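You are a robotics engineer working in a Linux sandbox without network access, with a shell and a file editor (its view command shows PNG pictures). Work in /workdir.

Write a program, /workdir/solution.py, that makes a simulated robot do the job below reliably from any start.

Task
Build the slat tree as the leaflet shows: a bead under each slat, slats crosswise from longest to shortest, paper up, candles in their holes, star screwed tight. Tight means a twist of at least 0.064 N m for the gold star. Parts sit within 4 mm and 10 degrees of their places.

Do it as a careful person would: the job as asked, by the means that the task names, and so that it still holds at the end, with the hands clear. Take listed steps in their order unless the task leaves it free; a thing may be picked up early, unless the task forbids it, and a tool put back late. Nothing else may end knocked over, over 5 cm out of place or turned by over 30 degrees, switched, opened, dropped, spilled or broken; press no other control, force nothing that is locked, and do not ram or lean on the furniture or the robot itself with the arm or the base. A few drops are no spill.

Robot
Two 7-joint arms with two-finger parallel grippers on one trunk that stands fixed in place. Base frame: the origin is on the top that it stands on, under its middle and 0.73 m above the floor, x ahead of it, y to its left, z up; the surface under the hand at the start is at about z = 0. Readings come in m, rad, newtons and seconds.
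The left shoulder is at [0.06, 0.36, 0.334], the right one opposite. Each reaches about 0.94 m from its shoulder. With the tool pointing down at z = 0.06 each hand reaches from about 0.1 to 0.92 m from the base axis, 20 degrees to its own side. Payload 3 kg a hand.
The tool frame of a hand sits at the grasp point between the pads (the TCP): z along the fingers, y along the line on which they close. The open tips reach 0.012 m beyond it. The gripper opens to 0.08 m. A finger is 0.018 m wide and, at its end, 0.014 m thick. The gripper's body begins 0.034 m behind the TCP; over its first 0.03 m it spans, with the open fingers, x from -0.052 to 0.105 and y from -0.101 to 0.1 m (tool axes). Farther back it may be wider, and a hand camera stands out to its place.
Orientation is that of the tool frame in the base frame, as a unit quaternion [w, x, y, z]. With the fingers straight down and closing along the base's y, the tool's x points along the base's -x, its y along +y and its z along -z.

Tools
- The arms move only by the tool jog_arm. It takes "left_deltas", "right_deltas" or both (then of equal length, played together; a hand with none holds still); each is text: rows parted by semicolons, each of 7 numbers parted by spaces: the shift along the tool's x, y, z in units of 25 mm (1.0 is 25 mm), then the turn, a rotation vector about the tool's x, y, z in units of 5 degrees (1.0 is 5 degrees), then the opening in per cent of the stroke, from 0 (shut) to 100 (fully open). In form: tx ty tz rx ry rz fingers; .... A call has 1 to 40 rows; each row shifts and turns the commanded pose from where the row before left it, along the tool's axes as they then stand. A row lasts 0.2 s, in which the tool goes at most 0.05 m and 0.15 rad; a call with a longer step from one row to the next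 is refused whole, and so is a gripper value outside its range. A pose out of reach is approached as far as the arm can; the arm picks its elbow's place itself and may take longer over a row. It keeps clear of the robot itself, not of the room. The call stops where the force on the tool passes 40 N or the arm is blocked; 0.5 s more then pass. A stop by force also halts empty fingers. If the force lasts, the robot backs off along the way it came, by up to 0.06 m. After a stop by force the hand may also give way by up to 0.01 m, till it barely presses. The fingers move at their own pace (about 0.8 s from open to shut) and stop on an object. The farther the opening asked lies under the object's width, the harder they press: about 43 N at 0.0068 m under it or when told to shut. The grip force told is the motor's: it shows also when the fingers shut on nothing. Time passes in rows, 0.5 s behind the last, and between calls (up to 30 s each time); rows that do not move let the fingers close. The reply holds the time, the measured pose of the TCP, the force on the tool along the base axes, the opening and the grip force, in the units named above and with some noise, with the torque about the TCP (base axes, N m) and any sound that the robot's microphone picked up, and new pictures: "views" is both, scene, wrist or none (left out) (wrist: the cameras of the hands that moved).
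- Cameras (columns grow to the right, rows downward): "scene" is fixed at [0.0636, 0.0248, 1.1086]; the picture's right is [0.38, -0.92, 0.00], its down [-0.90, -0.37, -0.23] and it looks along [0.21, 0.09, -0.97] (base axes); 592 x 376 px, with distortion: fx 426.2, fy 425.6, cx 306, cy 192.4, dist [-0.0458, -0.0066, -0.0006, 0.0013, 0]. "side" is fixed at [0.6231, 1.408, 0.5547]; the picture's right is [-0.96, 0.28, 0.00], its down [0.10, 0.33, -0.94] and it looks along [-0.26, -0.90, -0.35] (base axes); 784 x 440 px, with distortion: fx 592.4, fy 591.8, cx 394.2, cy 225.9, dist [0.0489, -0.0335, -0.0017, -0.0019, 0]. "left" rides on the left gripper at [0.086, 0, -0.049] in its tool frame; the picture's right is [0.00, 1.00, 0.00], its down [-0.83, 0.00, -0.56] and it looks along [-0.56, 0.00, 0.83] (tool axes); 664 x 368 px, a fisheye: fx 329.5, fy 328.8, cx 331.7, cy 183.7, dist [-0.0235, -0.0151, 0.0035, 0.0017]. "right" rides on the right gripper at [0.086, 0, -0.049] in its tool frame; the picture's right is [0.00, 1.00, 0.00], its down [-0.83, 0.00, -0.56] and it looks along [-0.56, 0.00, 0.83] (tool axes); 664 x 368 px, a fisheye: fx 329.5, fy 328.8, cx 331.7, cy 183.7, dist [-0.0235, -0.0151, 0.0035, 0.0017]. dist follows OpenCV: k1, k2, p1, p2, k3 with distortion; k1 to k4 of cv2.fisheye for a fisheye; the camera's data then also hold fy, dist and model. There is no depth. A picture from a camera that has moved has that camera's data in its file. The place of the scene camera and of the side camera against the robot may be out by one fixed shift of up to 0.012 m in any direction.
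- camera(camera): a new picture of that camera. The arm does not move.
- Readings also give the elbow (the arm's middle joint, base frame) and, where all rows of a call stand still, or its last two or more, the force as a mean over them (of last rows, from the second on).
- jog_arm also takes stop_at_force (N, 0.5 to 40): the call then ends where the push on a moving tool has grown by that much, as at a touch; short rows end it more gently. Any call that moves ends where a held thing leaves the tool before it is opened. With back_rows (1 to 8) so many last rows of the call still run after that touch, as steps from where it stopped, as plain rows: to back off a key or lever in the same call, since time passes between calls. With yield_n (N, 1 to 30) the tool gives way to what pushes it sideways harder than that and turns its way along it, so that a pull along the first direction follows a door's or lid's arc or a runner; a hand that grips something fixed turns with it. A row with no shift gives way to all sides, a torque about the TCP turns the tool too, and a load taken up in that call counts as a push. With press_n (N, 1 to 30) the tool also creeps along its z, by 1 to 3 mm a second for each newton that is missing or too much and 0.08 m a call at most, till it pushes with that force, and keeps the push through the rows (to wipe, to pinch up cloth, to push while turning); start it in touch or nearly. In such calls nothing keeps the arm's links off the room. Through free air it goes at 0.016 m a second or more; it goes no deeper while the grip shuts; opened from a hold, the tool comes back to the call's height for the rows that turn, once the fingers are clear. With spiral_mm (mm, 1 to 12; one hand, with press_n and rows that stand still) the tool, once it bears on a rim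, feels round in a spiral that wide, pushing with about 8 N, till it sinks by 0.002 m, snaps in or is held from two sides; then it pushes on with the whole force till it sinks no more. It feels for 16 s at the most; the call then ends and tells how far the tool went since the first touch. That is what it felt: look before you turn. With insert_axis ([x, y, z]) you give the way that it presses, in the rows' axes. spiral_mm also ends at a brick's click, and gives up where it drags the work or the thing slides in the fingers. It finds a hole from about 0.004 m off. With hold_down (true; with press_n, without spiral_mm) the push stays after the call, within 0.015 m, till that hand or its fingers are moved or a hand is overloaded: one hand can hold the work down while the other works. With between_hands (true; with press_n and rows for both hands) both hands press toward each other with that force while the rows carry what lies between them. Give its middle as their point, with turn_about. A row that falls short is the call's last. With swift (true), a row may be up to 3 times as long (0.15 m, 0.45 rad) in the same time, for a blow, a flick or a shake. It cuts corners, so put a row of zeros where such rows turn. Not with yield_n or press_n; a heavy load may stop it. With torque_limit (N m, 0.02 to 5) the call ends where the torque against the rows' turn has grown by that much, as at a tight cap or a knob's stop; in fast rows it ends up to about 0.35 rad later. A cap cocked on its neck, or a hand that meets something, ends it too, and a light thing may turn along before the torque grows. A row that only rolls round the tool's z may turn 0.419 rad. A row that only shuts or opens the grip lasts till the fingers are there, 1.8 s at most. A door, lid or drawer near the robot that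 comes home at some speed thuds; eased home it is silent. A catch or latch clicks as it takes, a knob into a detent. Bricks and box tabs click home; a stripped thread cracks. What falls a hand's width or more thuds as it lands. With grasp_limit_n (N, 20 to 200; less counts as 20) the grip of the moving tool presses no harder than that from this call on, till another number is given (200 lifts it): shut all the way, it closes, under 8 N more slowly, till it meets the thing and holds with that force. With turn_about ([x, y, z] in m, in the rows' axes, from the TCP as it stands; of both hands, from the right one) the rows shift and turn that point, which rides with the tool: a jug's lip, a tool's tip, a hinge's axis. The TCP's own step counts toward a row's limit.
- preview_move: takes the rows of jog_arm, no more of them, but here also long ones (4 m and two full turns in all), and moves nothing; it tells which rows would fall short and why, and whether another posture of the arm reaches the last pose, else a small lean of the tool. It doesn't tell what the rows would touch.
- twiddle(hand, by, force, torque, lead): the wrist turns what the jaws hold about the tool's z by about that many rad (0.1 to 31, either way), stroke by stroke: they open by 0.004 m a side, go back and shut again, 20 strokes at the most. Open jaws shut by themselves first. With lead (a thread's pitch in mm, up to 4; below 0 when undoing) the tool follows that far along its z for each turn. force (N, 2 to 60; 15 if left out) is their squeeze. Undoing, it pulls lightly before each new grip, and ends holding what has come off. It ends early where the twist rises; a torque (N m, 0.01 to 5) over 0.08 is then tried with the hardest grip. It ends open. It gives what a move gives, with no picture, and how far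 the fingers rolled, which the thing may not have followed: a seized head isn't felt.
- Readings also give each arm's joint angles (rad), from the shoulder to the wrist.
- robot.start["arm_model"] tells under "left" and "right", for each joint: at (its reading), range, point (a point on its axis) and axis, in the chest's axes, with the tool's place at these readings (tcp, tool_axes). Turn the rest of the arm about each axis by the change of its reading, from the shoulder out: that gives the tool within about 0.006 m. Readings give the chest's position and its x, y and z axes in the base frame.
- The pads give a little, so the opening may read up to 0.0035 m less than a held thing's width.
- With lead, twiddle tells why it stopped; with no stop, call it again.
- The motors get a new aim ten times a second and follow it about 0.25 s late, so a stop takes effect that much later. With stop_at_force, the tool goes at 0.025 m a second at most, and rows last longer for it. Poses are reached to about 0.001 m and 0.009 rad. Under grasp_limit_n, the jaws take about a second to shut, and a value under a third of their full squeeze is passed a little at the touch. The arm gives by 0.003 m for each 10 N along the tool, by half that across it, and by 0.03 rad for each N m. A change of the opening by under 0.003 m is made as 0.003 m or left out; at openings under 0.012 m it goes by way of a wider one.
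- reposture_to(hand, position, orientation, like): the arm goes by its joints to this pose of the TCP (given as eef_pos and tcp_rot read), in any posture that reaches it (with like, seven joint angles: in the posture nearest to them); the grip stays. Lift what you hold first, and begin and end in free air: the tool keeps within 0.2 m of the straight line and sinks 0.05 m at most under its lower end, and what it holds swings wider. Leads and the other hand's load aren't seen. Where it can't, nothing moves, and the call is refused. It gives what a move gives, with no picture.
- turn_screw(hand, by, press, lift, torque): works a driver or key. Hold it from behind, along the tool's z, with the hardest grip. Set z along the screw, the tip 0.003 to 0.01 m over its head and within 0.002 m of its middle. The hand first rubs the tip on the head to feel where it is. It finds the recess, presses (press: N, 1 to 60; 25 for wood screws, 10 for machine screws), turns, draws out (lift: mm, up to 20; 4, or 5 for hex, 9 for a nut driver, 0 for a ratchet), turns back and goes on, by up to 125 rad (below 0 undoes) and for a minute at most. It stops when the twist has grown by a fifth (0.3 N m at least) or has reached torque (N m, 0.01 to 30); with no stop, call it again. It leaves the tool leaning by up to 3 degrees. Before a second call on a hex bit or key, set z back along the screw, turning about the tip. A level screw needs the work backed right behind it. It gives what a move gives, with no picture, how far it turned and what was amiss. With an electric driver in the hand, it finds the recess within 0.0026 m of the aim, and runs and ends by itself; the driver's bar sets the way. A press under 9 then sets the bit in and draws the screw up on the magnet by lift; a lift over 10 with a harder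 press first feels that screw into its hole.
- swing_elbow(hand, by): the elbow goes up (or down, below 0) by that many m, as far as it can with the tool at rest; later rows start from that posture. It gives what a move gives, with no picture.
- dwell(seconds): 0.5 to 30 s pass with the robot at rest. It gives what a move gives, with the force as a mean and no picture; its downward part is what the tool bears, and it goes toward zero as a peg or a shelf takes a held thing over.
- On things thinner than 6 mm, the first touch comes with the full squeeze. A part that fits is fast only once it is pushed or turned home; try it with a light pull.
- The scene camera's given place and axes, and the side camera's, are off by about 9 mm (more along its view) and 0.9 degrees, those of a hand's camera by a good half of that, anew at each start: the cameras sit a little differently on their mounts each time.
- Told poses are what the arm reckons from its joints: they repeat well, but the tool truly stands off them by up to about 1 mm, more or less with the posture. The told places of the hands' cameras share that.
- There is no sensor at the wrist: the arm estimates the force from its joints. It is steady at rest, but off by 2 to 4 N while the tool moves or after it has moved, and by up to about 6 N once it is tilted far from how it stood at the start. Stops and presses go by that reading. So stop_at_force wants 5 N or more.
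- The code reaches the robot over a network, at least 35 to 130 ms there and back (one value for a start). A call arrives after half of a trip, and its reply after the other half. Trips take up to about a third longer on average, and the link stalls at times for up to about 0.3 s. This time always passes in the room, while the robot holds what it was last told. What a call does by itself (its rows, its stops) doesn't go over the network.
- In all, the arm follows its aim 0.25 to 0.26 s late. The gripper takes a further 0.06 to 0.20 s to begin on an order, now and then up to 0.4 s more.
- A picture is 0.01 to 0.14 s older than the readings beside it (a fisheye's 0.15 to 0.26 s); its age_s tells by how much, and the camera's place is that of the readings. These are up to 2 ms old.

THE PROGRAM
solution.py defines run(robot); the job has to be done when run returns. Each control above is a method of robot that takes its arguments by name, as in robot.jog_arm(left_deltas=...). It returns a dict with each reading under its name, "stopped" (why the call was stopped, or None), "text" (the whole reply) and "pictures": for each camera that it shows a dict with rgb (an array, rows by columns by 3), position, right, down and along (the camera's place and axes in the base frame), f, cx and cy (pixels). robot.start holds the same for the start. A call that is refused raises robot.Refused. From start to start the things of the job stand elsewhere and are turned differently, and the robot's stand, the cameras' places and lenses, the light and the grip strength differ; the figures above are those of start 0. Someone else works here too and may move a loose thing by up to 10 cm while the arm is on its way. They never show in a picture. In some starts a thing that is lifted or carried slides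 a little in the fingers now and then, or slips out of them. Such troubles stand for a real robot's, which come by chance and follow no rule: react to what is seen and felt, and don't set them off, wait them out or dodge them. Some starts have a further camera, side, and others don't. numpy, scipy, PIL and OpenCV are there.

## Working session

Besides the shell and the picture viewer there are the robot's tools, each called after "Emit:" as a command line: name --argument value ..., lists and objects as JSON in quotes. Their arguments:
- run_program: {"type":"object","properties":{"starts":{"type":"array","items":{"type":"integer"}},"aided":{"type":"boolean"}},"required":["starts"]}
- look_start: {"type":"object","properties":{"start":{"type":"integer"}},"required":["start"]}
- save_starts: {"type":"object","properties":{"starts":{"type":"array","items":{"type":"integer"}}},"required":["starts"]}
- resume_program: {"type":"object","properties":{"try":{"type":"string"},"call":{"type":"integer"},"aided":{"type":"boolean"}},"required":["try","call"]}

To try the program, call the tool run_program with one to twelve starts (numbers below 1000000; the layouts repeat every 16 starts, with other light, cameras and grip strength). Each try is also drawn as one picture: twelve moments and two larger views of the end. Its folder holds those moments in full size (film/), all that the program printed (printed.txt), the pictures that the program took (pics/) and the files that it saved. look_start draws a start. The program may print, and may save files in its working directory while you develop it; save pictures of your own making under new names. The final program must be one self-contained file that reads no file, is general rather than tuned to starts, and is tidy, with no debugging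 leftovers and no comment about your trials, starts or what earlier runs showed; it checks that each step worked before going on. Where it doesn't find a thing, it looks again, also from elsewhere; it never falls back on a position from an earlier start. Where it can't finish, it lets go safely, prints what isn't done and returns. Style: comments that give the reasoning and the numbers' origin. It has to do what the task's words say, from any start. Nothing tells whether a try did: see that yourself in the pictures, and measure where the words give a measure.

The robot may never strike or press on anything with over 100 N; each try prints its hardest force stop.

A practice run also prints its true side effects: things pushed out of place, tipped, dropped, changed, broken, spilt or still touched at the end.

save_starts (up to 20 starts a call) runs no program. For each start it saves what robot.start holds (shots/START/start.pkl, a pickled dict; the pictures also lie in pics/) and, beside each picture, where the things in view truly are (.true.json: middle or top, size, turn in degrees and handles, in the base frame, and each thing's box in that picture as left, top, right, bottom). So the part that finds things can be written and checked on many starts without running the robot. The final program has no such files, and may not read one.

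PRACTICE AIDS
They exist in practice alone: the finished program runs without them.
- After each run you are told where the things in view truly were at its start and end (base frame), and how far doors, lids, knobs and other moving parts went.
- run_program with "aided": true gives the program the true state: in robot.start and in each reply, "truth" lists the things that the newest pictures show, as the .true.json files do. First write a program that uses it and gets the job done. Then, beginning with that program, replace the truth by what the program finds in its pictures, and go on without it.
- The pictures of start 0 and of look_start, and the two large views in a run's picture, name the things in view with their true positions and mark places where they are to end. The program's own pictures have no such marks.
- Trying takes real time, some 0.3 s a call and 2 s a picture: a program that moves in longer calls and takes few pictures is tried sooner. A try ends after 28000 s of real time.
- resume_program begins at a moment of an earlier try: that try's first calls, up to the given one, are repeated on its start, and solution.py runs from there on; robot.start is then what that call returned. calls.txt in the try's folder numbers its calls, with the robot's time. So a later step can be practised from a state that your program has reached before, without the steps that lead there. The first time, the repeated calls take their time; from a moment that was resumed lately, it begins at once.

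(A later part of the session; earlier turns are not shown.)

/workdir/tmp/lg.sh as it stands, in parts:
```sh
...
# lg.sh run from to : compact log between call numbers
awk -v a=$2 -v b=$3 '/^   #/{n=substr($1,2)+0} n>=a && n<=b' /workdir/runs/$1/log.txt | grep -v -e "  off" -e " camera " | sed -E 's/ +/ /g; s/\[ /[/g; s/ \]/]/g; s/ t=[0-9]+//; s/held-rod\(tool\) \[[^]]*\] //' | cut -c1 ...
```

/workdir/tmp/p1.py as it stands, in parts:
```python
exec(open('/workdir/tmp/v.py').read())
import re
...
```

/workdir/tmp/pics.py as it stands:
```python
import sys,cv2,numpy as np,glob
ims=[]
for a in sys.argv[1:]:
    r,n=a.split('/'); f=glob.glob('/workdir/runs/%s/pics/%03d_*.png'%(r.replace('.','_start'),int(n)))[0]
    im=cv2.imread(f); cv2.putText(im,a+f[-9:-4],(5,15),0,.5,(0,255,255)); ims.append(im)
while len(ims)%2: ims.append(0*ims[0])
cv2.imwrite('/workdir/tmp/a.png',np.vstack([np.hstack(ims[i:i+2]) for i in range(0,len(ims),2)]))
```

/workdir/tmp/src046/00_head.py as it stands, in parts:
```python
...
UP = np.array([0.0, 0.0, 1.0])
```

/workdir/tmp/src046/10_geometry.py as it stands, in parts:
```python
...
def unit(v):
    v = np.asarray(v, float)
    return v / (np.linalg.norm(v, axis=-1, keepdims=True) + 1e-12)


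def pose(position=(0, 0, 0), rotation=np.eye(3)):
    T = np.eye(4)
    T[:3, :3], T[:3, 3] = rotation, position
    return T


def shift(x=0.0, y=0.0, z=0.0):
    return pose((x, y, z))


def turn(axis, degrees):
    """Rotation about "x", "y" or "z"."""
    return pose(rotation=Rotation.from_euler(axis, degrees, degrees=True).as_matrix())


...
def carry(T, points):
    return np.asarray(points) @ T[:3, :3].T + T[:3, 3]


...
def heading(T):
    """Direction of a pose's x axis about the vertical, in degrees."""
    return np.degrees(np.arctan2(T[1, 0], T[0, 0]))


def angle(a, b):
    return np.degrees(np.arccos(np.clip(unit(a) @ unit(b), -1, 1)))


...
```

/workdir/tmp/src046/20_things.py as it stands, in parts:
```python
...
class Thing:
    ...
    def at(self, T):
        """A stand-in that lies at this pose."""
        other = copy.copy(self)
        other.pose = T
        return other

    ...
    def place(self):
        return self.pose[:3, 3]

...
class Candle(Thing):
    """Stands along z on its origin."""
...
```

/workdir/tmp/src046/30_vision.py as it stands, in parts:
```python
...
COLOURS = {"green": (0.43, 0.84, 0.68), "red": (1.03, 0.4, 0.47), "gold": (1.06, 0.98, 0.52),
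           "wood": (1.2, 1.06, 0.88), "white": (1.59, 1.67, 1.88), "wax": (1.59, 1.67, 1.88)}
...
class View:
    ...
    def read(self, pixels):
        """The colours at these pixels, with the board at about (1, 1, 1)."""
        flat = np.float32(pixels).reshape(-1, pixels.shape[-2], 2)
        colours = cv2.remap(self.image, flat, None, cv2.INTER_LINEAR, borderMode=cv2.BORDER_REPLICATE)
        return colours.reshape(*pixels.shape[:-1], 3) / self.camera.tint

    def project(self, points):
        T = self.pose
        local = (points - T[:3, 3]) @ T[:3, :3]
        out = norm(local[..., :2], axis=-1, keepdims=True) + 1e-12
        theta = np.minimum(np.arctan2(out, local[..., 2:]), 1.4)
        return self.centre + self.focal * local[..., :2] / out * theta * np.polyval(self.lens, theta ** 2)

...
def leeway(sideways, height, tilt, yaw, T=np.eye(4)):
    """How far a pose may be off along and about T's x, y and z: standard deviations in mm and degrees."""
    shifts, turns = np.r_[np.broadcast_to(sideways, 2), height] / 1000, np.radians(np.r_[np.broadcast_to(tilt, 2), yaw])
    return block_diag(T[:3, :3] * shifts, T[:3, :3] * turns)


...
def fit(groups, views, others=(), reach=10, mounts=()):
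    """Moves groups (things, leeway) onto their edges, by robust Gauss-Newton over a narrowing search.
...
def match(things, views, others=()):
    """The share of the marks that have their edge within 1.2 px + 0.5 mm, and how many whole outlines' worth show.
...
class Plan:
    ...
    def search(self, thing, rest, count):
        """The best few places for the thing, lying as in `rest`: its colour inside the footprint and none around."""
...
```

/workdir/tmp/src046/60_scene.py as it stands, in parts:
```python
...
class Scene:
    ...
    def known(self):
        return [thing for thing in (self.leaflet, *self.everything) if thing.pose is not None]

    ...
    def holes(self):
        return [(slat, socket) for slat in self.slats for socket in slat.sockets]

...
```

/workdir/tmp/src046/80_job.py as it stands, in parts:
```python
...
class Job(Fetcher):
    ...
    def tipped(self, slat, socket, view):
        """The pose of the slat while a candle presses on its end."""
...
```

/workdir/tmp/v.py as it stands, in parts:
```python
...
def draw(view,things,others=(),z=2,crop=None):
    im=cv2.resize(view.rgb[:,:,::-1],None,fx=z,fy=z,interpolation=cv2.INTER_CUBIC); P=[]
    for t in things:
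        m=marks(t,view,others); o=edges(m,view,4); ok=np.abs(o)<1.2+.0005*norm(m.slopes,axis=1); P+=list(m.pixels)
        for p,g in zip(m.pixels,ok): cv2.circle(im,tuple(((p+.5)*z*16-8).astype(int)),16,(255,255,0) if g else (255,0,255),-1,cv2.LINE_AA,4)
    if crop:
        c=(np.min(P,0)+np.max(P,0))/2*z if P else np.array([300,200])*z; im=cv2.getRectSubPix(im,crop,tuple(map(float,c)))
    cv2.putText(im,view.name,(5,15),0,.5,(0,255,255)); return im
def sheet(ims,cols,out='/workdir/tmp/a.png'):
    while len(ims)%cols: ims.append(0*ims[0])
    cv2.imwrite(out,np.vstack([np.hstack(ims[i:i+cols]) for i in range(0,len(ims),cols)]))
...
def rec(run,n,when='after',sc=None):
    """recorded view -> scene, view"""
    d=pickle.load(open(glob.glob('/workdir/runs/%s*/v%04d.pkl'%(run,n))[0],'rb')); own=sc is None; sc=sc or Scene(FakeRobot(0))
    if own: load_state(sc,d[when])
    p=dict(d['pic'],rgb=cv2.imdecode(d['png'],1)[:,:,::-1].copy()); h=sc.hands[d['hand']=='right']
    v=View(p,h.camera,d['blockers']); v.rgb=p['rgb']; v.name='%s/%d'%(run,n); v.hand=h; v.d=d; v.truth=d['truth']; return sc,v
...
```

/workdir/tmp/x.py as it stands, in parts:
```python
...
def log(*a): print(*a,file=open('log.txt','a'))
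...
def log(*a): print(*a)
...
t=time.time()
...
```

View /workdir/tmp/a.png

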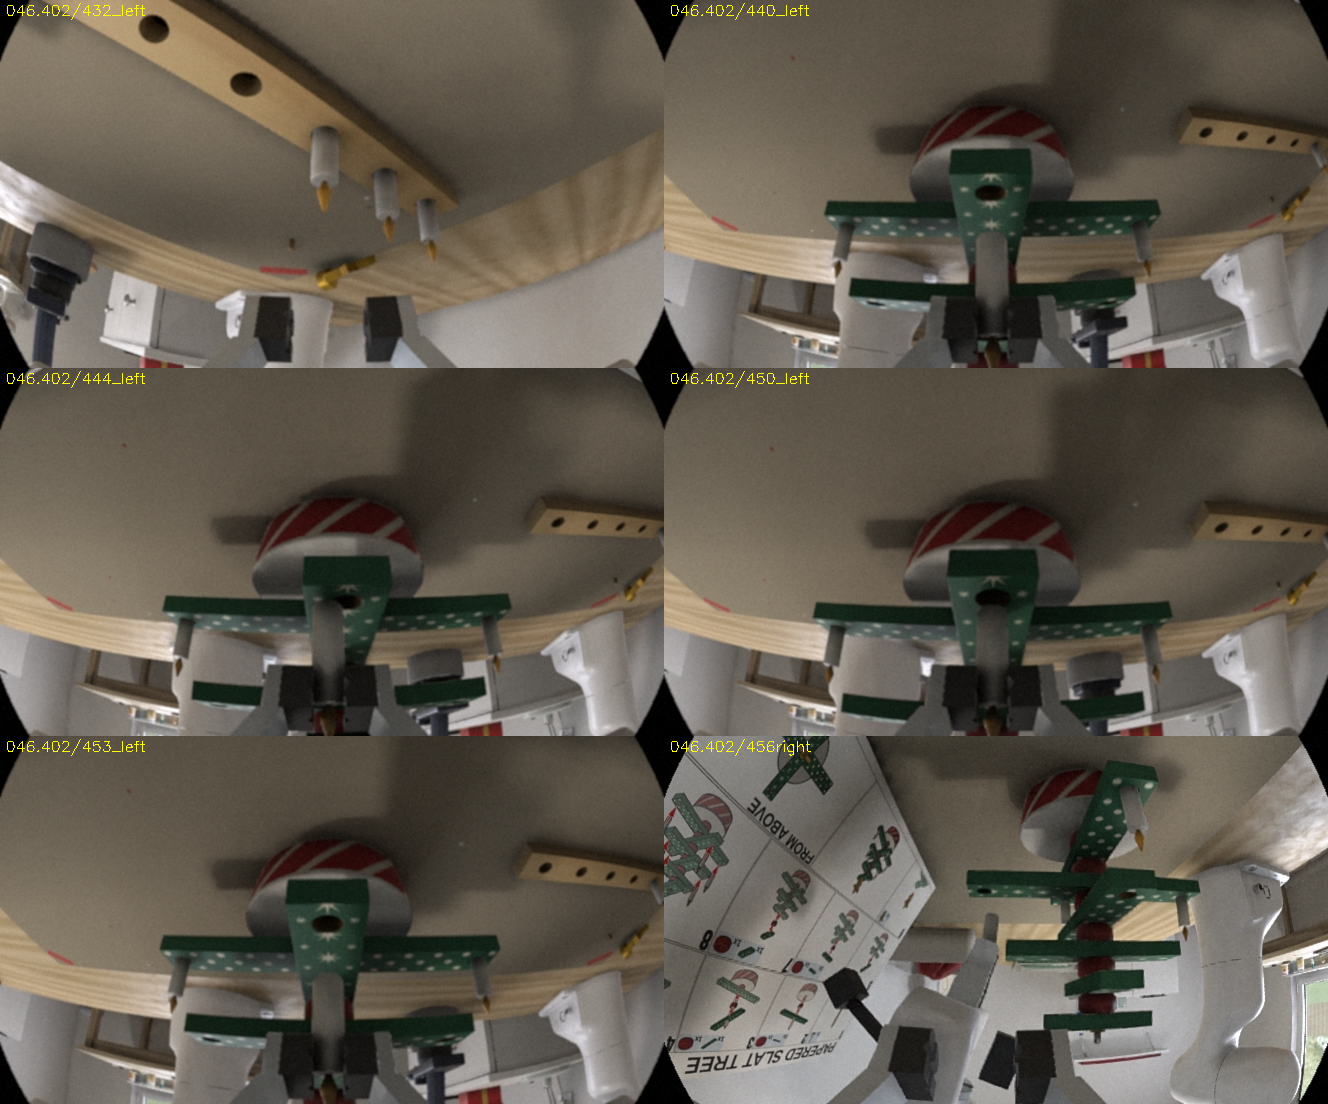

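```bash
cd /workdir && for s in 321 333; do echo == $s; n=$(grep -n "pressed 9" runs/045_start$s/log.txt | cut -d: -f1); sed -n "$((n-34)),$((n+34))p" runs/045_start$s/log.txt | grep -v -e "  off" | sed -E 's/ +/ /g; s/\[ /[/g; s/ \]/]/g; s/ t=[0-9]+//; s/held-rod\(tool\) \[[^]]*\] //' | cut -c1-140; done
```

```text
== 321
 #485 repo l [310.6 594.4 400.9] F [-1.8 -1.1 -0.5] Tz 0.17 gap 24.0 
 #486 repo l [404.8 -4.1 124.7] F [0.4 -2.7 0.3] Tz -0.08 gap 24.0 
 #487 repo l [405.2 -4.3 104.6] F [1.1 -1.8 1.7] Tz -0.08 gap 24.0 
 #489 camera left
 fit candle True 0.96/0.78 [407.4 -3.4 9.7] h91.6 ERR [2.1 1.8 0.1] tilt 4/0
 #490 jog_ l [407.6 -4.1 104.9] F [-1.2 -1.1 -1.2] Tz 0.02 gap 24.0 
 #491 jog_ l [407.9 -3.6 46.2] F [0.2 -1.4 1.7] Tz -0.07 gap 24.0 stop_=10 
 #492 jog_ l [407.9 -3.5 46.2] F [0.2 -1.3 1.9] Tz -0.06 gap 10.0 
 #493 jog_ l [407.2 -4.3 105.3] F [0.9 -1.1 -0.7] Tz -0.09 gap 10.0 
 #494 repo l [538.9 285.2 419.3] F [-0.4 -1.3 -1.2] Tz 0.05 gap 10.0 
 #495 repo l [438.9 319.6 154.1] F [1.3 -0.6 -0.7] Tz -0.04 gap 10.0 
 #497 camera left
 fit candle True 0.87/0.76 [434.5 317.2 117.3] h85.3 ERR [-2.3 0.1 -0.2] tilt 2/1
 tree 1 0.75/0.19 [360.8 281.5 10.3] h25.2 tilt 0.11 grip [9.2 0.5 35.9]
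 #498 jog_ l [438.9 325.5 144.8] F [-0.3 -1.9 1.] Tz 0.03 gap 10.0 
 #499 jog_ l [439.3 325.5 134.7] F [0.6 -2.1 2.] Tz -0.03 gap 10.0 
 #501 camera left
 fit 200 mm slat True 0.96/0.37 [359.9 281.5 94.2] h25.0 ERR [-0.1 1.5 1.2] tilt 1/1 yaw 0.0
 #502 jog_ l [438.1 326.4 143.5] F [0.7 -0.7 -0.8] Tz -0.13 gap 10.0 
 felt foot [1.5 -0.2 0.5] hole [-0.3 -0.1 -1.5]
 #503 jog_ l [440.4 318.1 141.7] F [-0.3 -2. 0.2] Tz -0.11 gap 10.0 
 #504 jog_ l [442.3 319.2 124.2] F [0. -1.7 2.9] Tz 0.02 gap 10.0 stop_=12 STOP stopped in row 14 (left hand): the force on the tool changed
 #505 jog_ l [439. 318.3 125.9] F [1.8 -0.3 3.3] Tz -0.01 gap 10.0 
 #507 camera left
 fit 200 mm slat True 0.97/0.45 [360. 281. 94.1] h25.4 ERR [-0. 1. 0.1] tilt 6/7 yaw -0.6
 pressed 9.1
 #508 jog_ l [439.9 318.7 153.6] F [0.4 -1.9 -1.1] Tz -0.12 gap 10.0 
 #510 camera left
 fit candle True 0.95/0.68 [432.4 315.5 117.8] h85.5 ERR [-2.1 0.2 0.3] tilt 4/6
 tree 1 0.82/0.20 [361.2 281.3 10.1] h25.2 tilt 0.01 grip [6.1 -0. 35.5]
 #511 repo r [400. -329.7 559.8] F [0.2 -0.8 -2.6] Tz -0.08 gap 23.8 
 #512 repo r [498.3 178.6 207.4] F [0.6 0.2 -1.6] Tz 0.14 gap 23.8 
 #514 camera right
 tree 2 0.85/0.72 [360.7 281.2 10.1] h25.4 tilt 0.01 grip [6.1 -0. 35.7]
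 #515 repo r [400. -329.6 540.] F [1.1 0.2 -0.4] Tz -0.24 gap 23.8 
 #516 repo l [442.4 320.7 153.5] F [-0.4 -2.9 0.] Tz -0.05 gap 10.0 
 #517 jog_ l [446.7 314.7 141.4] F [0.1 -0.9 -0.1] Tz 0.05 gap 10.0 
 #518 jog_ l [448.2 314.6 131.8] F [0.8 1.1 1.8] Tz 0.01 gap 10.0 
 #520 camera left
 fit 200 mm slat True 0.97/0.39 [359.8 280.9 93.8] h25.6 ERR [-0.2 0.9 0.8] tilt 2/2 yaw -0.4
 #521 jog_ l [448.5 314.5 141.6] F [0.7 -1. -1.9] Tz -0.13 gap 10.0 
 felt foot [2.2 -0. 1.3] hole [-0.6 0. 0.4]
 #522 jog_ l [441.5 320.2 139.8] F [0.2 -2.2 -1.5] Tz -0.07 gap 10.0 
 #523 jog_ l [441.4 320.1 124.4] F [-0.3 -0.8 -1.2] Tz -0.04 gap 10.0 stop_=12 
 #525 camera left
 fit 200 mm slat True 0.96/0.31 [359.2 280.6 93.9] h25.5 ERR [-0.8 0.6 0.9] tilt 0/0 yaw -0.5
 pressed -0.2
 #526 jog_ l [441.5 320. 124.3] F [-0.9 -1.5 -1.7] Tz -0.02 gap 24.0 
 #527 jog_ l [441.2 320. 154.7] F [-1.3 -1.6 -1.3] Tz -0.09 gap 24.0 stop_=20 
 #529 camera left
 tree 1 0.81/0.23 [360.8 281.2 10.] h25.4 tilt 0.02 
 fit candle True 0.95/0.77 [438.9 319.2 88.] h25.7 ERR [1. 1.4 -0.5] tilt 0/0
STEP 12 4 call 529 real 2111 cpu 218
== 333
 #414 repo l [10. 698.9 400.7] F [-0.2 -1.3 0.9] Tz -0.02 gap 24.1 
 #415 repo l [398.3 416.4 400.2] F [-0.2 -0.5 -0.5] Tz -0.06 gap 24.1 
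 #416 repo l [406.6 -105.3 105.5] F [0.4 -1.2 -0.3] Tz 0.04 gap 24.1 
 #418 camera left
 fit candle True 0.96/0.78 [409.2 -101.3 10.2] h79.6 ERR [3. 2.6 0.5] tilt 7/0
 #419 jog_ l [407.2 -104.4 105.8] F [1. -0.6 -1.5] Tz -0.03 gap 24.1 
 #420 jog_ l [405.9 -105. 45.] F [-1. -1. 0.2] Tz 0.23 gap 24.1 stop_=10 
 #421 jog_ l [405.9 -105. 45.] F [-0.9 -0.7 0.3] Tz 0.21 gap 9.2 
 #422 jog_ l [406.2 -104.5 104.9] F [-0.4 -0.6 -2.9] Tz -0.02 gap 9.2 
 #423 repo l [448.9 181.5 199.6] F [0.2 -2.1 -0.2] Tz -0.07 gap 9.2 
 #424 repo l [448.5 180.8 152.5] F [0.1 -0.4 1.2] Tz 0.10 gap 9.2 
 #426 camera left
 fit candle True 0.82/0.55 [447.2 181.5 117.8] h45.7 ERR [3.4 0.6 1.2] tilt 5/0
 tree 1 0.80/0.19 [359.8 180.1 9.5] h0.8 tilt 0.03 grip [11.6 -0.1 32.8]
 #427 jog_ l [447.7 188.6 140.5] F [1. -1.2 -0.3] Tz 0.03 gap 9.2 
 #428 jog_ l [447.8 188. 131.4] F [0. -1.8 0.8] Tz 0.01 gap 9.2 
 #430 camera left
 fit 200 mm slat True 0.96/0.37 [359.2 180.1 93.2] h0.2 ERR [0.2 0.1 0.2] tilt 2/3 yaw 0.2
 #431 jog_ l [447.5 188.1 140.6] F [0.2 -1.6 -0.4] Tz -0.22 gap 9.2 
 felt foot [1.1 0.8 -0.4] hole [-0.3 -1.3 -0.1]
 #432 jog_ l [446.1 178.5 140.2] F [-0.9 -0.8 -0.3] Tz -0.06 gap 9.2 
 #433 jog_ l [450. 178.9 123.1] F [1.5 -0.8 3.9] Tz -0.07 gap 10.0 stop_=12 STOP stopped in row 15 (left hand): the force on the tool change
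 #434 jog_ l [446.3 178.2 124.5] F [2. -0.5 3.7] Tz 0.07 gap 10.0 
 #436 camera left
 fit 200 mm slat True 0.97/0.45 [359.4 180.2 93.2] h0.6 ERR [0.4 0.2 -0.8] tilt 7/7 yaw -0.4
 pressed 9.5
 #437 jog_ l [445.8 179.5 152.3] F [1.7 -2. -2.1] Tz -0.13 gap 10.0 
 #439 camera left
 fit candle True 0.84/0.57 [442.5 180. 117.4] h45.9 ERR [2.2 0. -0.2] tilt 6/7
 tree 1 0.78/0.19 [360.2 180. 9.5] h0.7 tilt 0.02 grip [10. 0.3 33.2]
 #440 repo r [444.4 27.6 206.8] F [-1.5 1.7 1.1] Tz -0.05 gap 24.1 
 #442 camera right
 tree 2 0.85/0.73 [360. 180.2 9.6] h0.9 tilt 0.03 grip [10.3 0.3 33.1]
 #443 repo r [400.3 -330. 540.5] F [2.1 3.5 -2.5] Tz 0.10 gap 24.1 
 #444 repo l [446.3 181.3 152.5] F [0.3 -1. -1.5] Tz 0.00 gap 10.0 
 #445 jog_ l [444.9 173.2 138.9] F [0.8 0.1 0.1] Tz 0.19 gap 10.0 
 #446 jog_ l [445.9 173.5 129.3] F [-1.1 -0.1 0.] Tz 0.20 gap 10.0 
 #448 camera left
 fit 200 mm slat True 0.94/0.44 [359.2 180.4 93.3] h0.4 ERR [0.2 0.4 0.3] tilt 3/4 yaw -0.6
 #449 jog_ l [445.2 173.5 138.7] F [-0.3 -0.1 -1.1] Tz -0.12 gap 10.0 
 felt foot [-2.6 -0.2 -0.2] hole [-0.5 0.2 0.9]
 #450 jog_ l [446.9 180.6 139.9] F [0.4 -1.7 -1.] Tz -0.04 gap 10.0 
 #451 jog_ l [447.8 180.4 124.1] F [1.1 -0.9 -1.4] Tz -0.12 gap 10.0 stop_=12 
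 #453 camera left
 fit 200 mm slat True 0.96/0.33 [358.7 180.3 93.3] h0.4 ERR [-0.3 0.3 0.3] tilt 0/0 yaw 0.4
 pressed -0.3
 #454 jog_ l [447.8 180.4 124.4] F [0. -1.1 -0.6] Tz -0.08 gap 24.1 
 #455 jog_ l [447.3 180.3 154.4] F [-1.2 -0.7 -2.4] Tz -0.08 gap 24.1 stop_=20 
 #457 camera left
 tree 1 0.84/0.17 [360.1 179.9 9.5] h1.1 tilt 0.01 
 fit candle True 0.94/0.77 [447.1 181. 87.3] h0.6 ERR [1.4 0. -0.2] tilt 1/2
STEP 12 4 call 457 real 2002 cpu 132
 way candle 1.4s right cost 4.6 grasp 0.0 lean 23 yaw -134
```

```bash
cd /workdir && python - <<'E'
import glob,re
for f in sorted(glob.glob('runs/045_start*/log.txt')):
    L=open(f).read().split('\n'); out=[]; lit=0; h=''
    for l in L:
        if l.startswith('STEP'): lit=int(l.split()[2])
        m=re.search(r'#\d+ jog_ (\w)',l)
        if m: h=m.group(1)
        m=re.search(r'felt foot \[(.*?)\] hole \[(.*?)\]',l)
        if m: ft=' '.join(m.group(1).split()[:2])
        m=re.search(r'pressed (\S+)',l)
        if m: out.append('c%d%s(%s)=%s'%(lit,h,ft,m.group(1)))
    print(f.split('/')[1][-3:],*out)
E
```

```text
321 c0r(-0.7 0.1)=0.1 c1l(-1.1 0.3)=-0.7 c2r(-1.1 -0.1)=1.5 c3l(1.5 -0.2)=9.1 c3l(2.2 -0.)=-0.2 c4r(-1.3 -0.5)=1.1 c5l(-0.8 -0.8)=0.8
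322 c0r(-1.4 0.)=0.3 c1r(-0.9 -0.1)=-0.1 c2r(-1.5 0.2)=1.3 c3l(-0.5 -0.)=-0.2 c4r(-1.8 -0.2)=-0.1 c5r(-2.3 0.3)=1.3
323 c0l(-2.3 0.2)=-0.2 c1l(-1.7 -0.3)=0.2 c2l(-1.6 -0.2)=-0.3 c3r(-1.3 0.3)=-0.1 c4r(0.2 -0.3)=0.2 c5r(-0.7 0.2)=1.1
324 c0l(-2. -0.6)=-0.1 c1r(-0.5 0.)=1.0 c2r(-1.8 -0.2)=0.9 c3l(-1. 0.4)=-0.5 c4r(0.3 -0.4)=1.1 c5l(-1.1 -0.1)=0.4
326 c0l(-1.2 -0.4)=-0.4 c1r(-2.5 0.1)=-0.1 c2r(1.4 0.8)=0.4 c3r(-2.1 -0.4)=0.2 c4r(-1.7 0.2)=-0.1 c5r(-1.1 -0.3)=0.4
327 c0r(0. -0.5)=0.1 c1l(-2. -0.4)=-0.5 c2r(-0.9 0.5)=1.5 c3l(-0.9 -0.)=-0.4 c4r(-1.4 -0.2)=1.4 c5l(-1.2 -0.5)=0.4
328 c0l(-1.2 -0.3)=1.5 c1r(-0.6 -0.1)=0.1 c2r(-0.3 -0.4)=0.9 c3l(-0.7 0.6)=1.2 c4r(-1. 0.2)=1.5 c5l(-0.3 -0.2)=-0.5
329 c0r(-0.5 -0.)=-0.1 c1l(-0.5 -0.2)=-0.1 c2r(-1. 0.3)=-0.0 c3l(-0.7 -0.6)=-0.2 c4l(-1.4 -0.4)=0.3 c5r(-0.8 -0.3)=1.2
331 c0l(-1.5 0.1)=-0.4 c1r(-0.6 0.)=-0.3 c2r(-1.4 -0.1)=1.5 c3l(-0.2 0.5)=-0.6 c4r(-0.6 -0.5)=-0.5 c5l(-0.9 0.1)=-0.2
332 c0l(-1.2 0.4)=-0.3 c1r(-1.4 -0.2)=0.3 c2r(0.2 -0.2)=-0.4 c3l(-0.7 0.1)=-0.2 c4r(-1.3 0.)=0.8 c5r(-1.7 -0.9)=-0.1
333 c0r(-2. -0.2)=2.0 c1r(0.1 0.1)=-0.1 c2r(-0.8 0.4)=-0.6 c3l(1.1 0.8)=9.5 c3l(-2.6 -0.2)=-0.3 c4r(-1.7 -0.)=1.7 c5r(-1.1 -0.3)=1.0
334 c0r(-0.5 0.3)=0.3 c1r(-2.1 0.2)=-0.2 c2r(-1.1 0.)=-0.1 c3l(-1.2 -0.2)=1.5 c4r(-1.6 0.1)=0.0 c5r(-1.3 -0.2)=1.6
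```

```bash
cd /workdir && cat > tmp/show3.py <<'E'
# crops round the held candle's foot
exec(open('/workdir/tmp/v.py').read())
ims=[]
for a in sys.argv[1:]:
    run,n=a.split('/')
    for when in ('before','after'):
        sc,v=rec(run.replace('.','_start'),int(n),when); c=v.hand.load
        z=5; im=draw(v,[c] if when=='after' else [],sc.known(),z=z); p=v.project(c.place[None])[0]*z
        im=cv2.getRectSubPix(im,(330,330),tuple(map(float,p))); im=np.uint8(np.clip(im*1.0*(1.6 if im.mean()<80 else 1),0,255)); cv2.putText(im,a+when[0],(5,15),0,.5,(0,255,255)); ims.append(im)
sheet(ims,4)
E
grep -h -A3 -B3 "felt foot \[1.4" runs/045_start326/log.txt | grep camera; python tmp/show3.py 045.321/501 045.333/430 045.326/503 045.321/520 045.333/448 045.327/392
```

```text
(no output)
```

View /workdir/tmp/a.png

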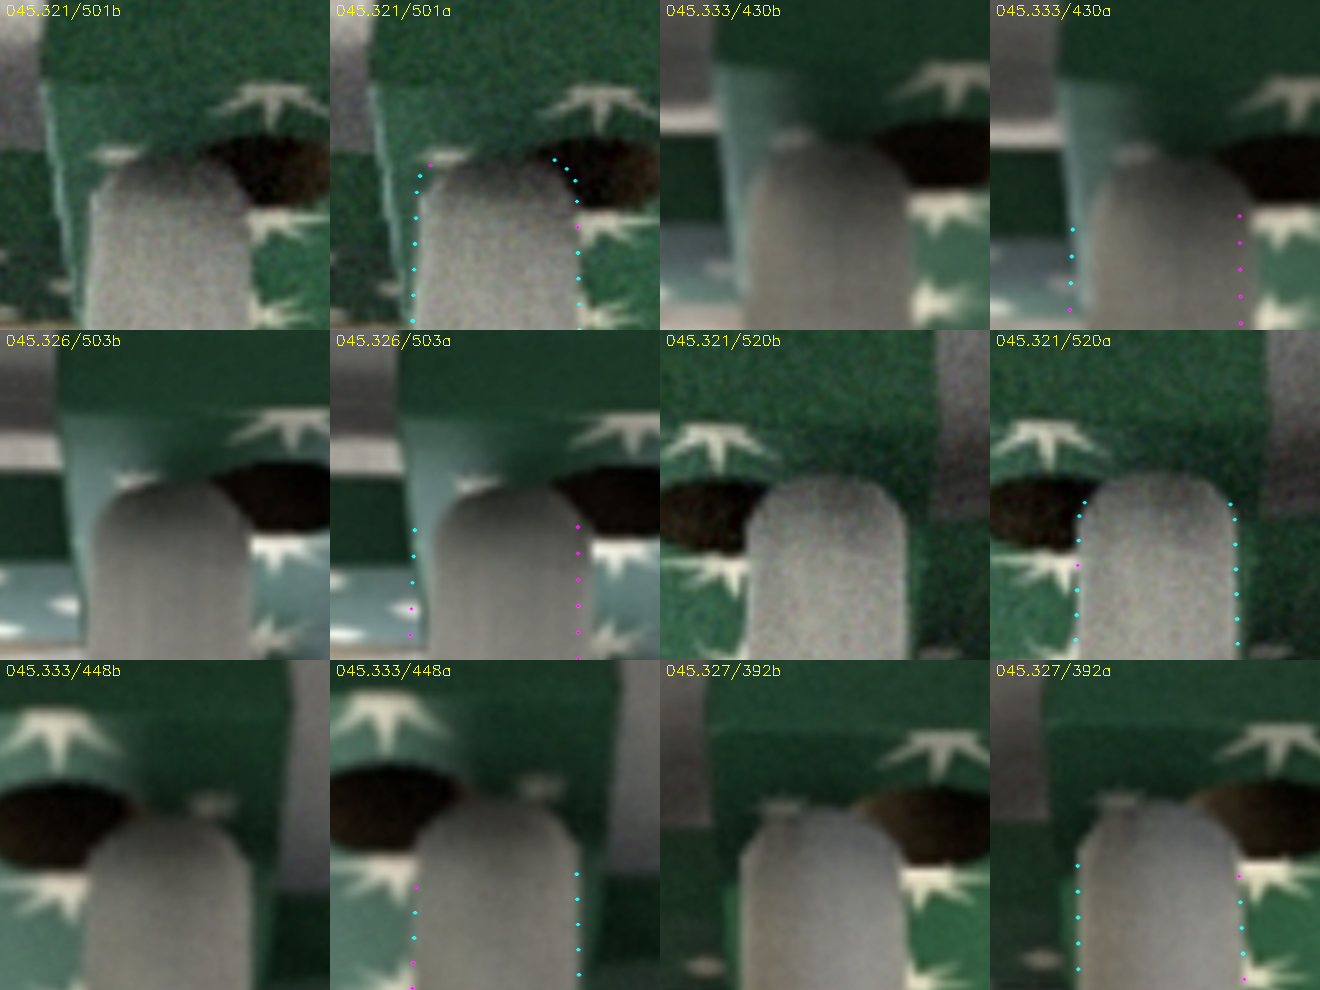

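```bash
cd /workdir; cat > tmp/f1.py <<'E'
# feel views: list + cache
exec(open('/workdir/tmp/v.py').read())
import re
def feels(pat='04[145]'):
    out=[]
    for f in sorted(glob.glob('/workdir/runs/%s_start*/log.txt'%pat)):
        run=f.split('/')[-2]; cam=None; pend=None; lit=0
        for l in open(f):
            if l.startswith('STEP'): lit=int(l.split()[2])
            m=re.match(r'   #(\d+) camera',l)
            if m: cam=int(m.group(1))
            if 'felt foot' in l: pend=[run,cam,lit]
            m=re.search(r'pressed (\S+)',l)
            if m and pend: out.append((*pend,float(m.group(1)))); pend=None
    return out
if __name__=='__main__':
    F=feels(); print(len(F), sum(f[3]>4 for f in F))
    sc,v=rec('045_start333',430); print([t for t in v.truth if 'candle' in t['name'] or 'extra' in t['name']])
E
python tmp/f1.py
```

```text
127 3
[{'name': 'extra long tree slat', 'centre': [0.359, 0.18, 0.093], 'size': [0.2, 0.03, 0.012], 'yaw': -180.0, 'tilt': 3, 'foot_top_z': [0.082, 0.104]}, {'name': 'wooden peg candle', 'centre': [0.359, 0.282, 0.086], 'size': [0.011, 0.011, 0.049], 'yaw': 130.0, 'tilt': 1, 'foot_top_z': [0.062, 0.111]}, {'name': 'wooden peg candle', 'centre': [0.36, 0.078, 0.086], 'size': [0.011, 0.011, 0.049], 'yaw': 101.0, 'tilt': 2, 'foot_top_z': [0.062, 0.111]}, {'name': 'wooden peg candle', 'centre': [0.273, 0.18, 0.118], 'size': [0.011, 0.011, 0.049], 'yaw': 48.0, 'tilt': 3, 'foot_top_z': [0.093, 0.143]}, {'name': 'wooden peg candle', 'centre': [0.445, 0.188, 0.12], 'size': [0.011, 0.011, 0.049], 'yaw': -128.0, 'tilt': 0, 'foot_top_z': [0.095, 0.144]}]
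```

```bash
cd /workdir && python tmp/pics.py 046.405/480 046.405/487 046.405/490 046.405/493 046.410/418 046.410/424; for s in 406 410; do ls runs/046_start$s/pics | grep png | awk -F_ '$1>330 && $1<760' | sed 's/.png//; s/_left/l/; s/_right/r/' | tr '\n' ' '; echo; echo; done
```

```text
335l 341l 346l 355l 361l 366l 374l 377l 380l 384l 389r 393r 397r 400r 406l 410l 415l 419l 425r 434r 438r 443r 447r 451r 460r 464r 469r 473r 479r 486r 491r 501r 505r 510r 514r 521r 528r 534l 543l 547l 552l 556l 562r 569r 573r 579r 583r 589r 596r 601r 613r 615l 617l 628l 631r 637l 640l 645l 649l 656l 659l 666l 669l 676l 679l 687l 690l 697l 700l 707l 710l 715l 718l 721l 725l 728l 731l 734l 738l 741l 746l 749l 752l 755l 758l 

335l 342r 351r 358r 362r 371r 377r 384l 392l 398l 403l 412l 418l 424l 432l 435l 438l 441l 447r 451r 455r 458r 463r 471r 476l 480l 485l 489l 495r 504r 508r 513r 517r 524r 531r 536r 546r 550r 555r 559r 567l 575l 580l 585l 589l 596r 604r 609r 617r 621r 626r 630r 635r 644r 648r 653r 657r 663r 670r 676r 687r 689l 691l 702l 705r 712l 715l 720l 723l 730l 733l 740l 743l 750l 754l 
```

View /workdir/tmp/a.png

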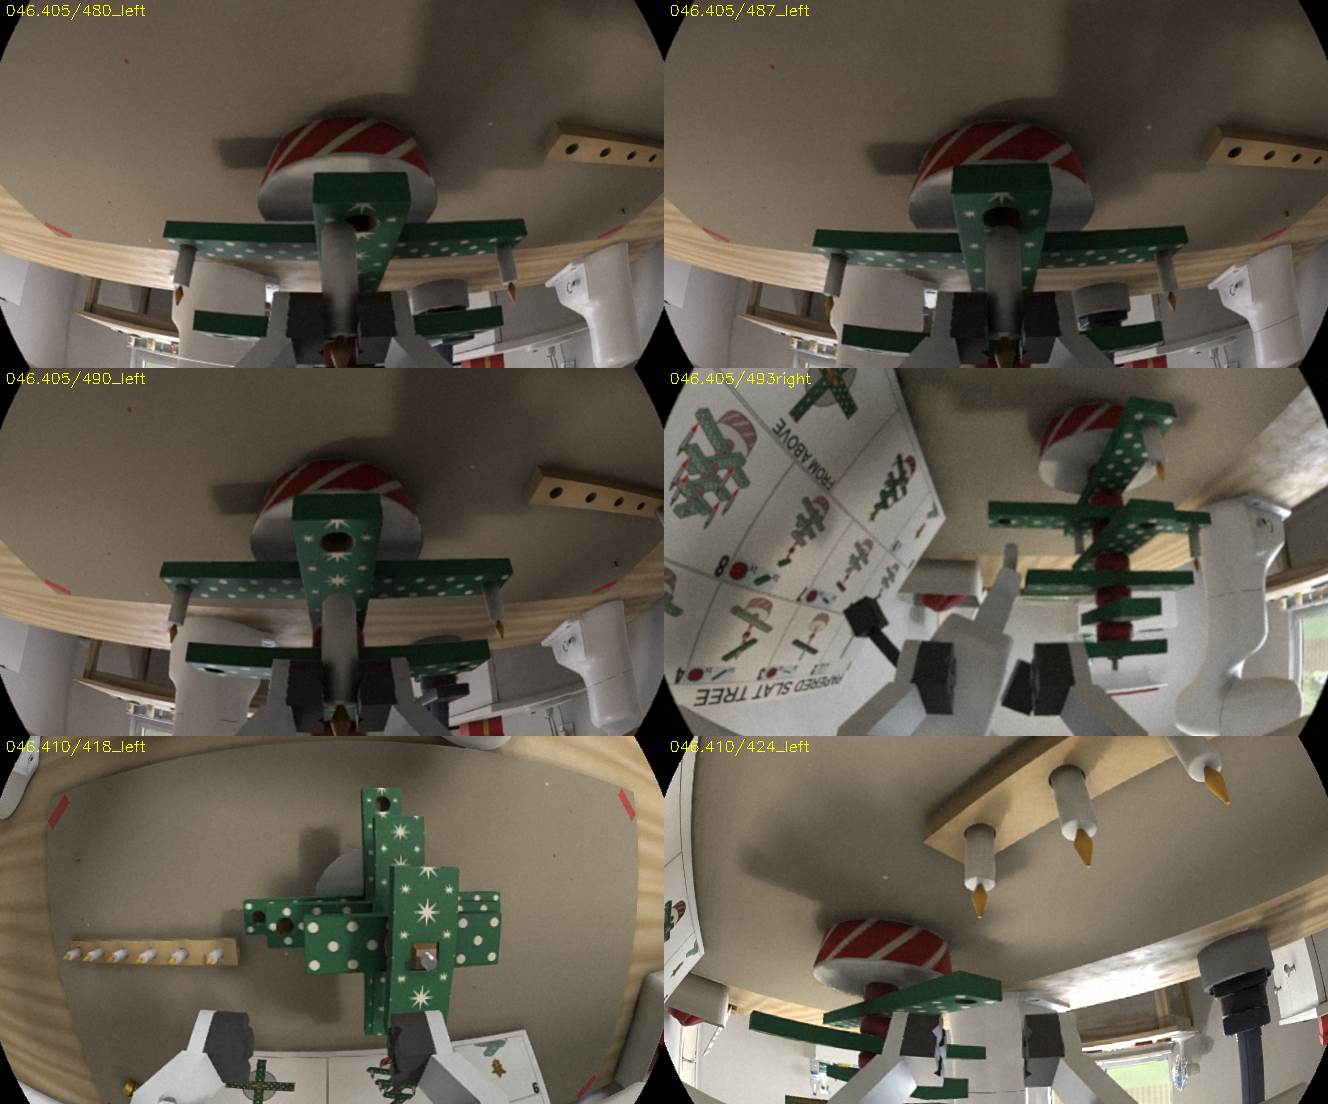

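```bash
cd /workdir && cat > tmp/f2.py <<'E'
exec(open('/workdir/tmp/f1.py').read().split("if __name__")[0])
import multiprocessing as mp
_con=contrasts
def contrasts(o):
    if o.colour.startswith('paper'):
        c=unit(COLOURS['wax']); g=np.array(COLOURS['green']); return np.array([float(o.colour[5:])*unit(c*(c@g)-g),np.zeros(3),np.zeros(3)])
    return _con(o)
VAR={'old':(None,leeway,2,3,8),'g2':('paper2',0,2,3,8),'g3':('paper3',0,2,3,8),'g2r6':('paper2',0,2,3,6),'g2t1':('paper2',0,2,1,8),'g2lat':('paper2',0,(2,.6),1,8)}
def one(f):
    run,n,lit,pr=f; sc,v=rec(run,n,'before'); h=v.hand; c=h.load; job=Job(sc)
    slat,socket=min(sc.holes(),key=lambda x:norm(carry(x[0].pose,x[1])-c.place))
    top=job.tipped(slat,socket,v)@shift(z=.006)
    if angle(top[:3,2],UP)<=1: return None
    R=turn('z',heading(h.pose))[:3,:3]; mid=(top@shift(z=-.006))[:3,3]
    tc=tru(v,c)[1]; ts=tru(v,slat)[1]; true=(np.array(tc['centre'])-ts['centre'])@R
    out={'prior':(carry(c.pose,(0,0,.0245))-mid)@R-true}
    eye,foot=carry(inv(top),[v.pose[:3,3],c.place]); P=pose(carry(top,foot+(eye-foot)*foot[2]/(foot[2]-eye[2])),c.pose[:3,:3])
    out['ray']=(P[:3,3]-mid)@R-true
    others=[t for t in sc.known() if t is not slat and t is not c]
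    for k,(col,_,lat,tilt,reach) in VAR.items():
        s=c.at(P.copy())
        if col: s.outlines=[Candle.outlines[0]._replace(colour=col)]
        T=top@turn('z',heading(h.pose)-heading(top))
        fit([([s],leeway(lat,.05,tilt,.1,T))],[v],others,reach=reach); out[k]=(s.place-mid)@R-true
    return f,tc['tilt'],h.name,{k:x[:2]*1000 for k,x in out.items()}
if __name__=='__main__':
    with mp.Pool(2) as p: O=[o for o in p.map(one,feels(),chunksize=4) if o]
    pickle.dump(O,open('/workdir/tmp/f2.pkl','wb'))
    G=[o for o in O if o[1]<=1]; print(len(O),len(G))
    for k in O[0][3]:
        E=np.array([o[3][k] for o in G]); print('%-6s'%k,'mean',E.mean(0),'sd',E.std(0),'range',E.min(0),E.max(0),[ '%.1f'%o[3][k][0] for o in O if o[0][3]>4 or o[0][:2]==('045_start326',503)])
E
time OMP_NUM_THREADS=1 python tmp/f2.py
```

```text
127 112
prior  mean [-3.19 -0.78] sd [31.99  6.09] range [-30.51  -9.67] [304.63  55.1 ] ['304.6', '1.2', '0.3', '1.7']
ray    mean [-3.32 -0.79] sd [32.25  6.09] range [-32.02  -9.72] [307.37  55.05] ['307.4', '2.3', '0.9', '0.4']
old    mean [-4.17 -0.84] sd [32.3   6.17] range [-32.89 -10.07] [307.39  55.44] ['307.4', '2.6', '1.5', '2.7']
g2     mean [-3.48 -0.87] sd [32.34  6.16] range [-31.48 -10.1 ] [308.11  55.31] ['308.1', '0.8', '0.1', '1.2']
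g3     mean [-3.47 -0.88] sd [32.35  6.16] range [-31.46 -10.11] [308.11  55.3 ] ['308.1', '0.7', '0.1', '1.2']
g2r6   mean [-3.46 -0.87] sd [32.34  6.16] range [-31.45 -10.1 ] [308.11  55.32] ['308.1', '0.9', '0.1', '1.2']
g2t1   mean [-3.41 -0.87] sd [32.32  6.14] range [-31.5  -10.02] [308.14  55.39] ['308.1', '0.9', '0.2', '1.2']
g2lat  mean [-3.45 -0.85] sd [32.31  6.13] range [-31.51  -9.99] [308.12  55.36] ['308.1', '0.8', '0.2', '1.2']
real	0m9.883s
user	0m17.045s
sys	0m0.346s
```

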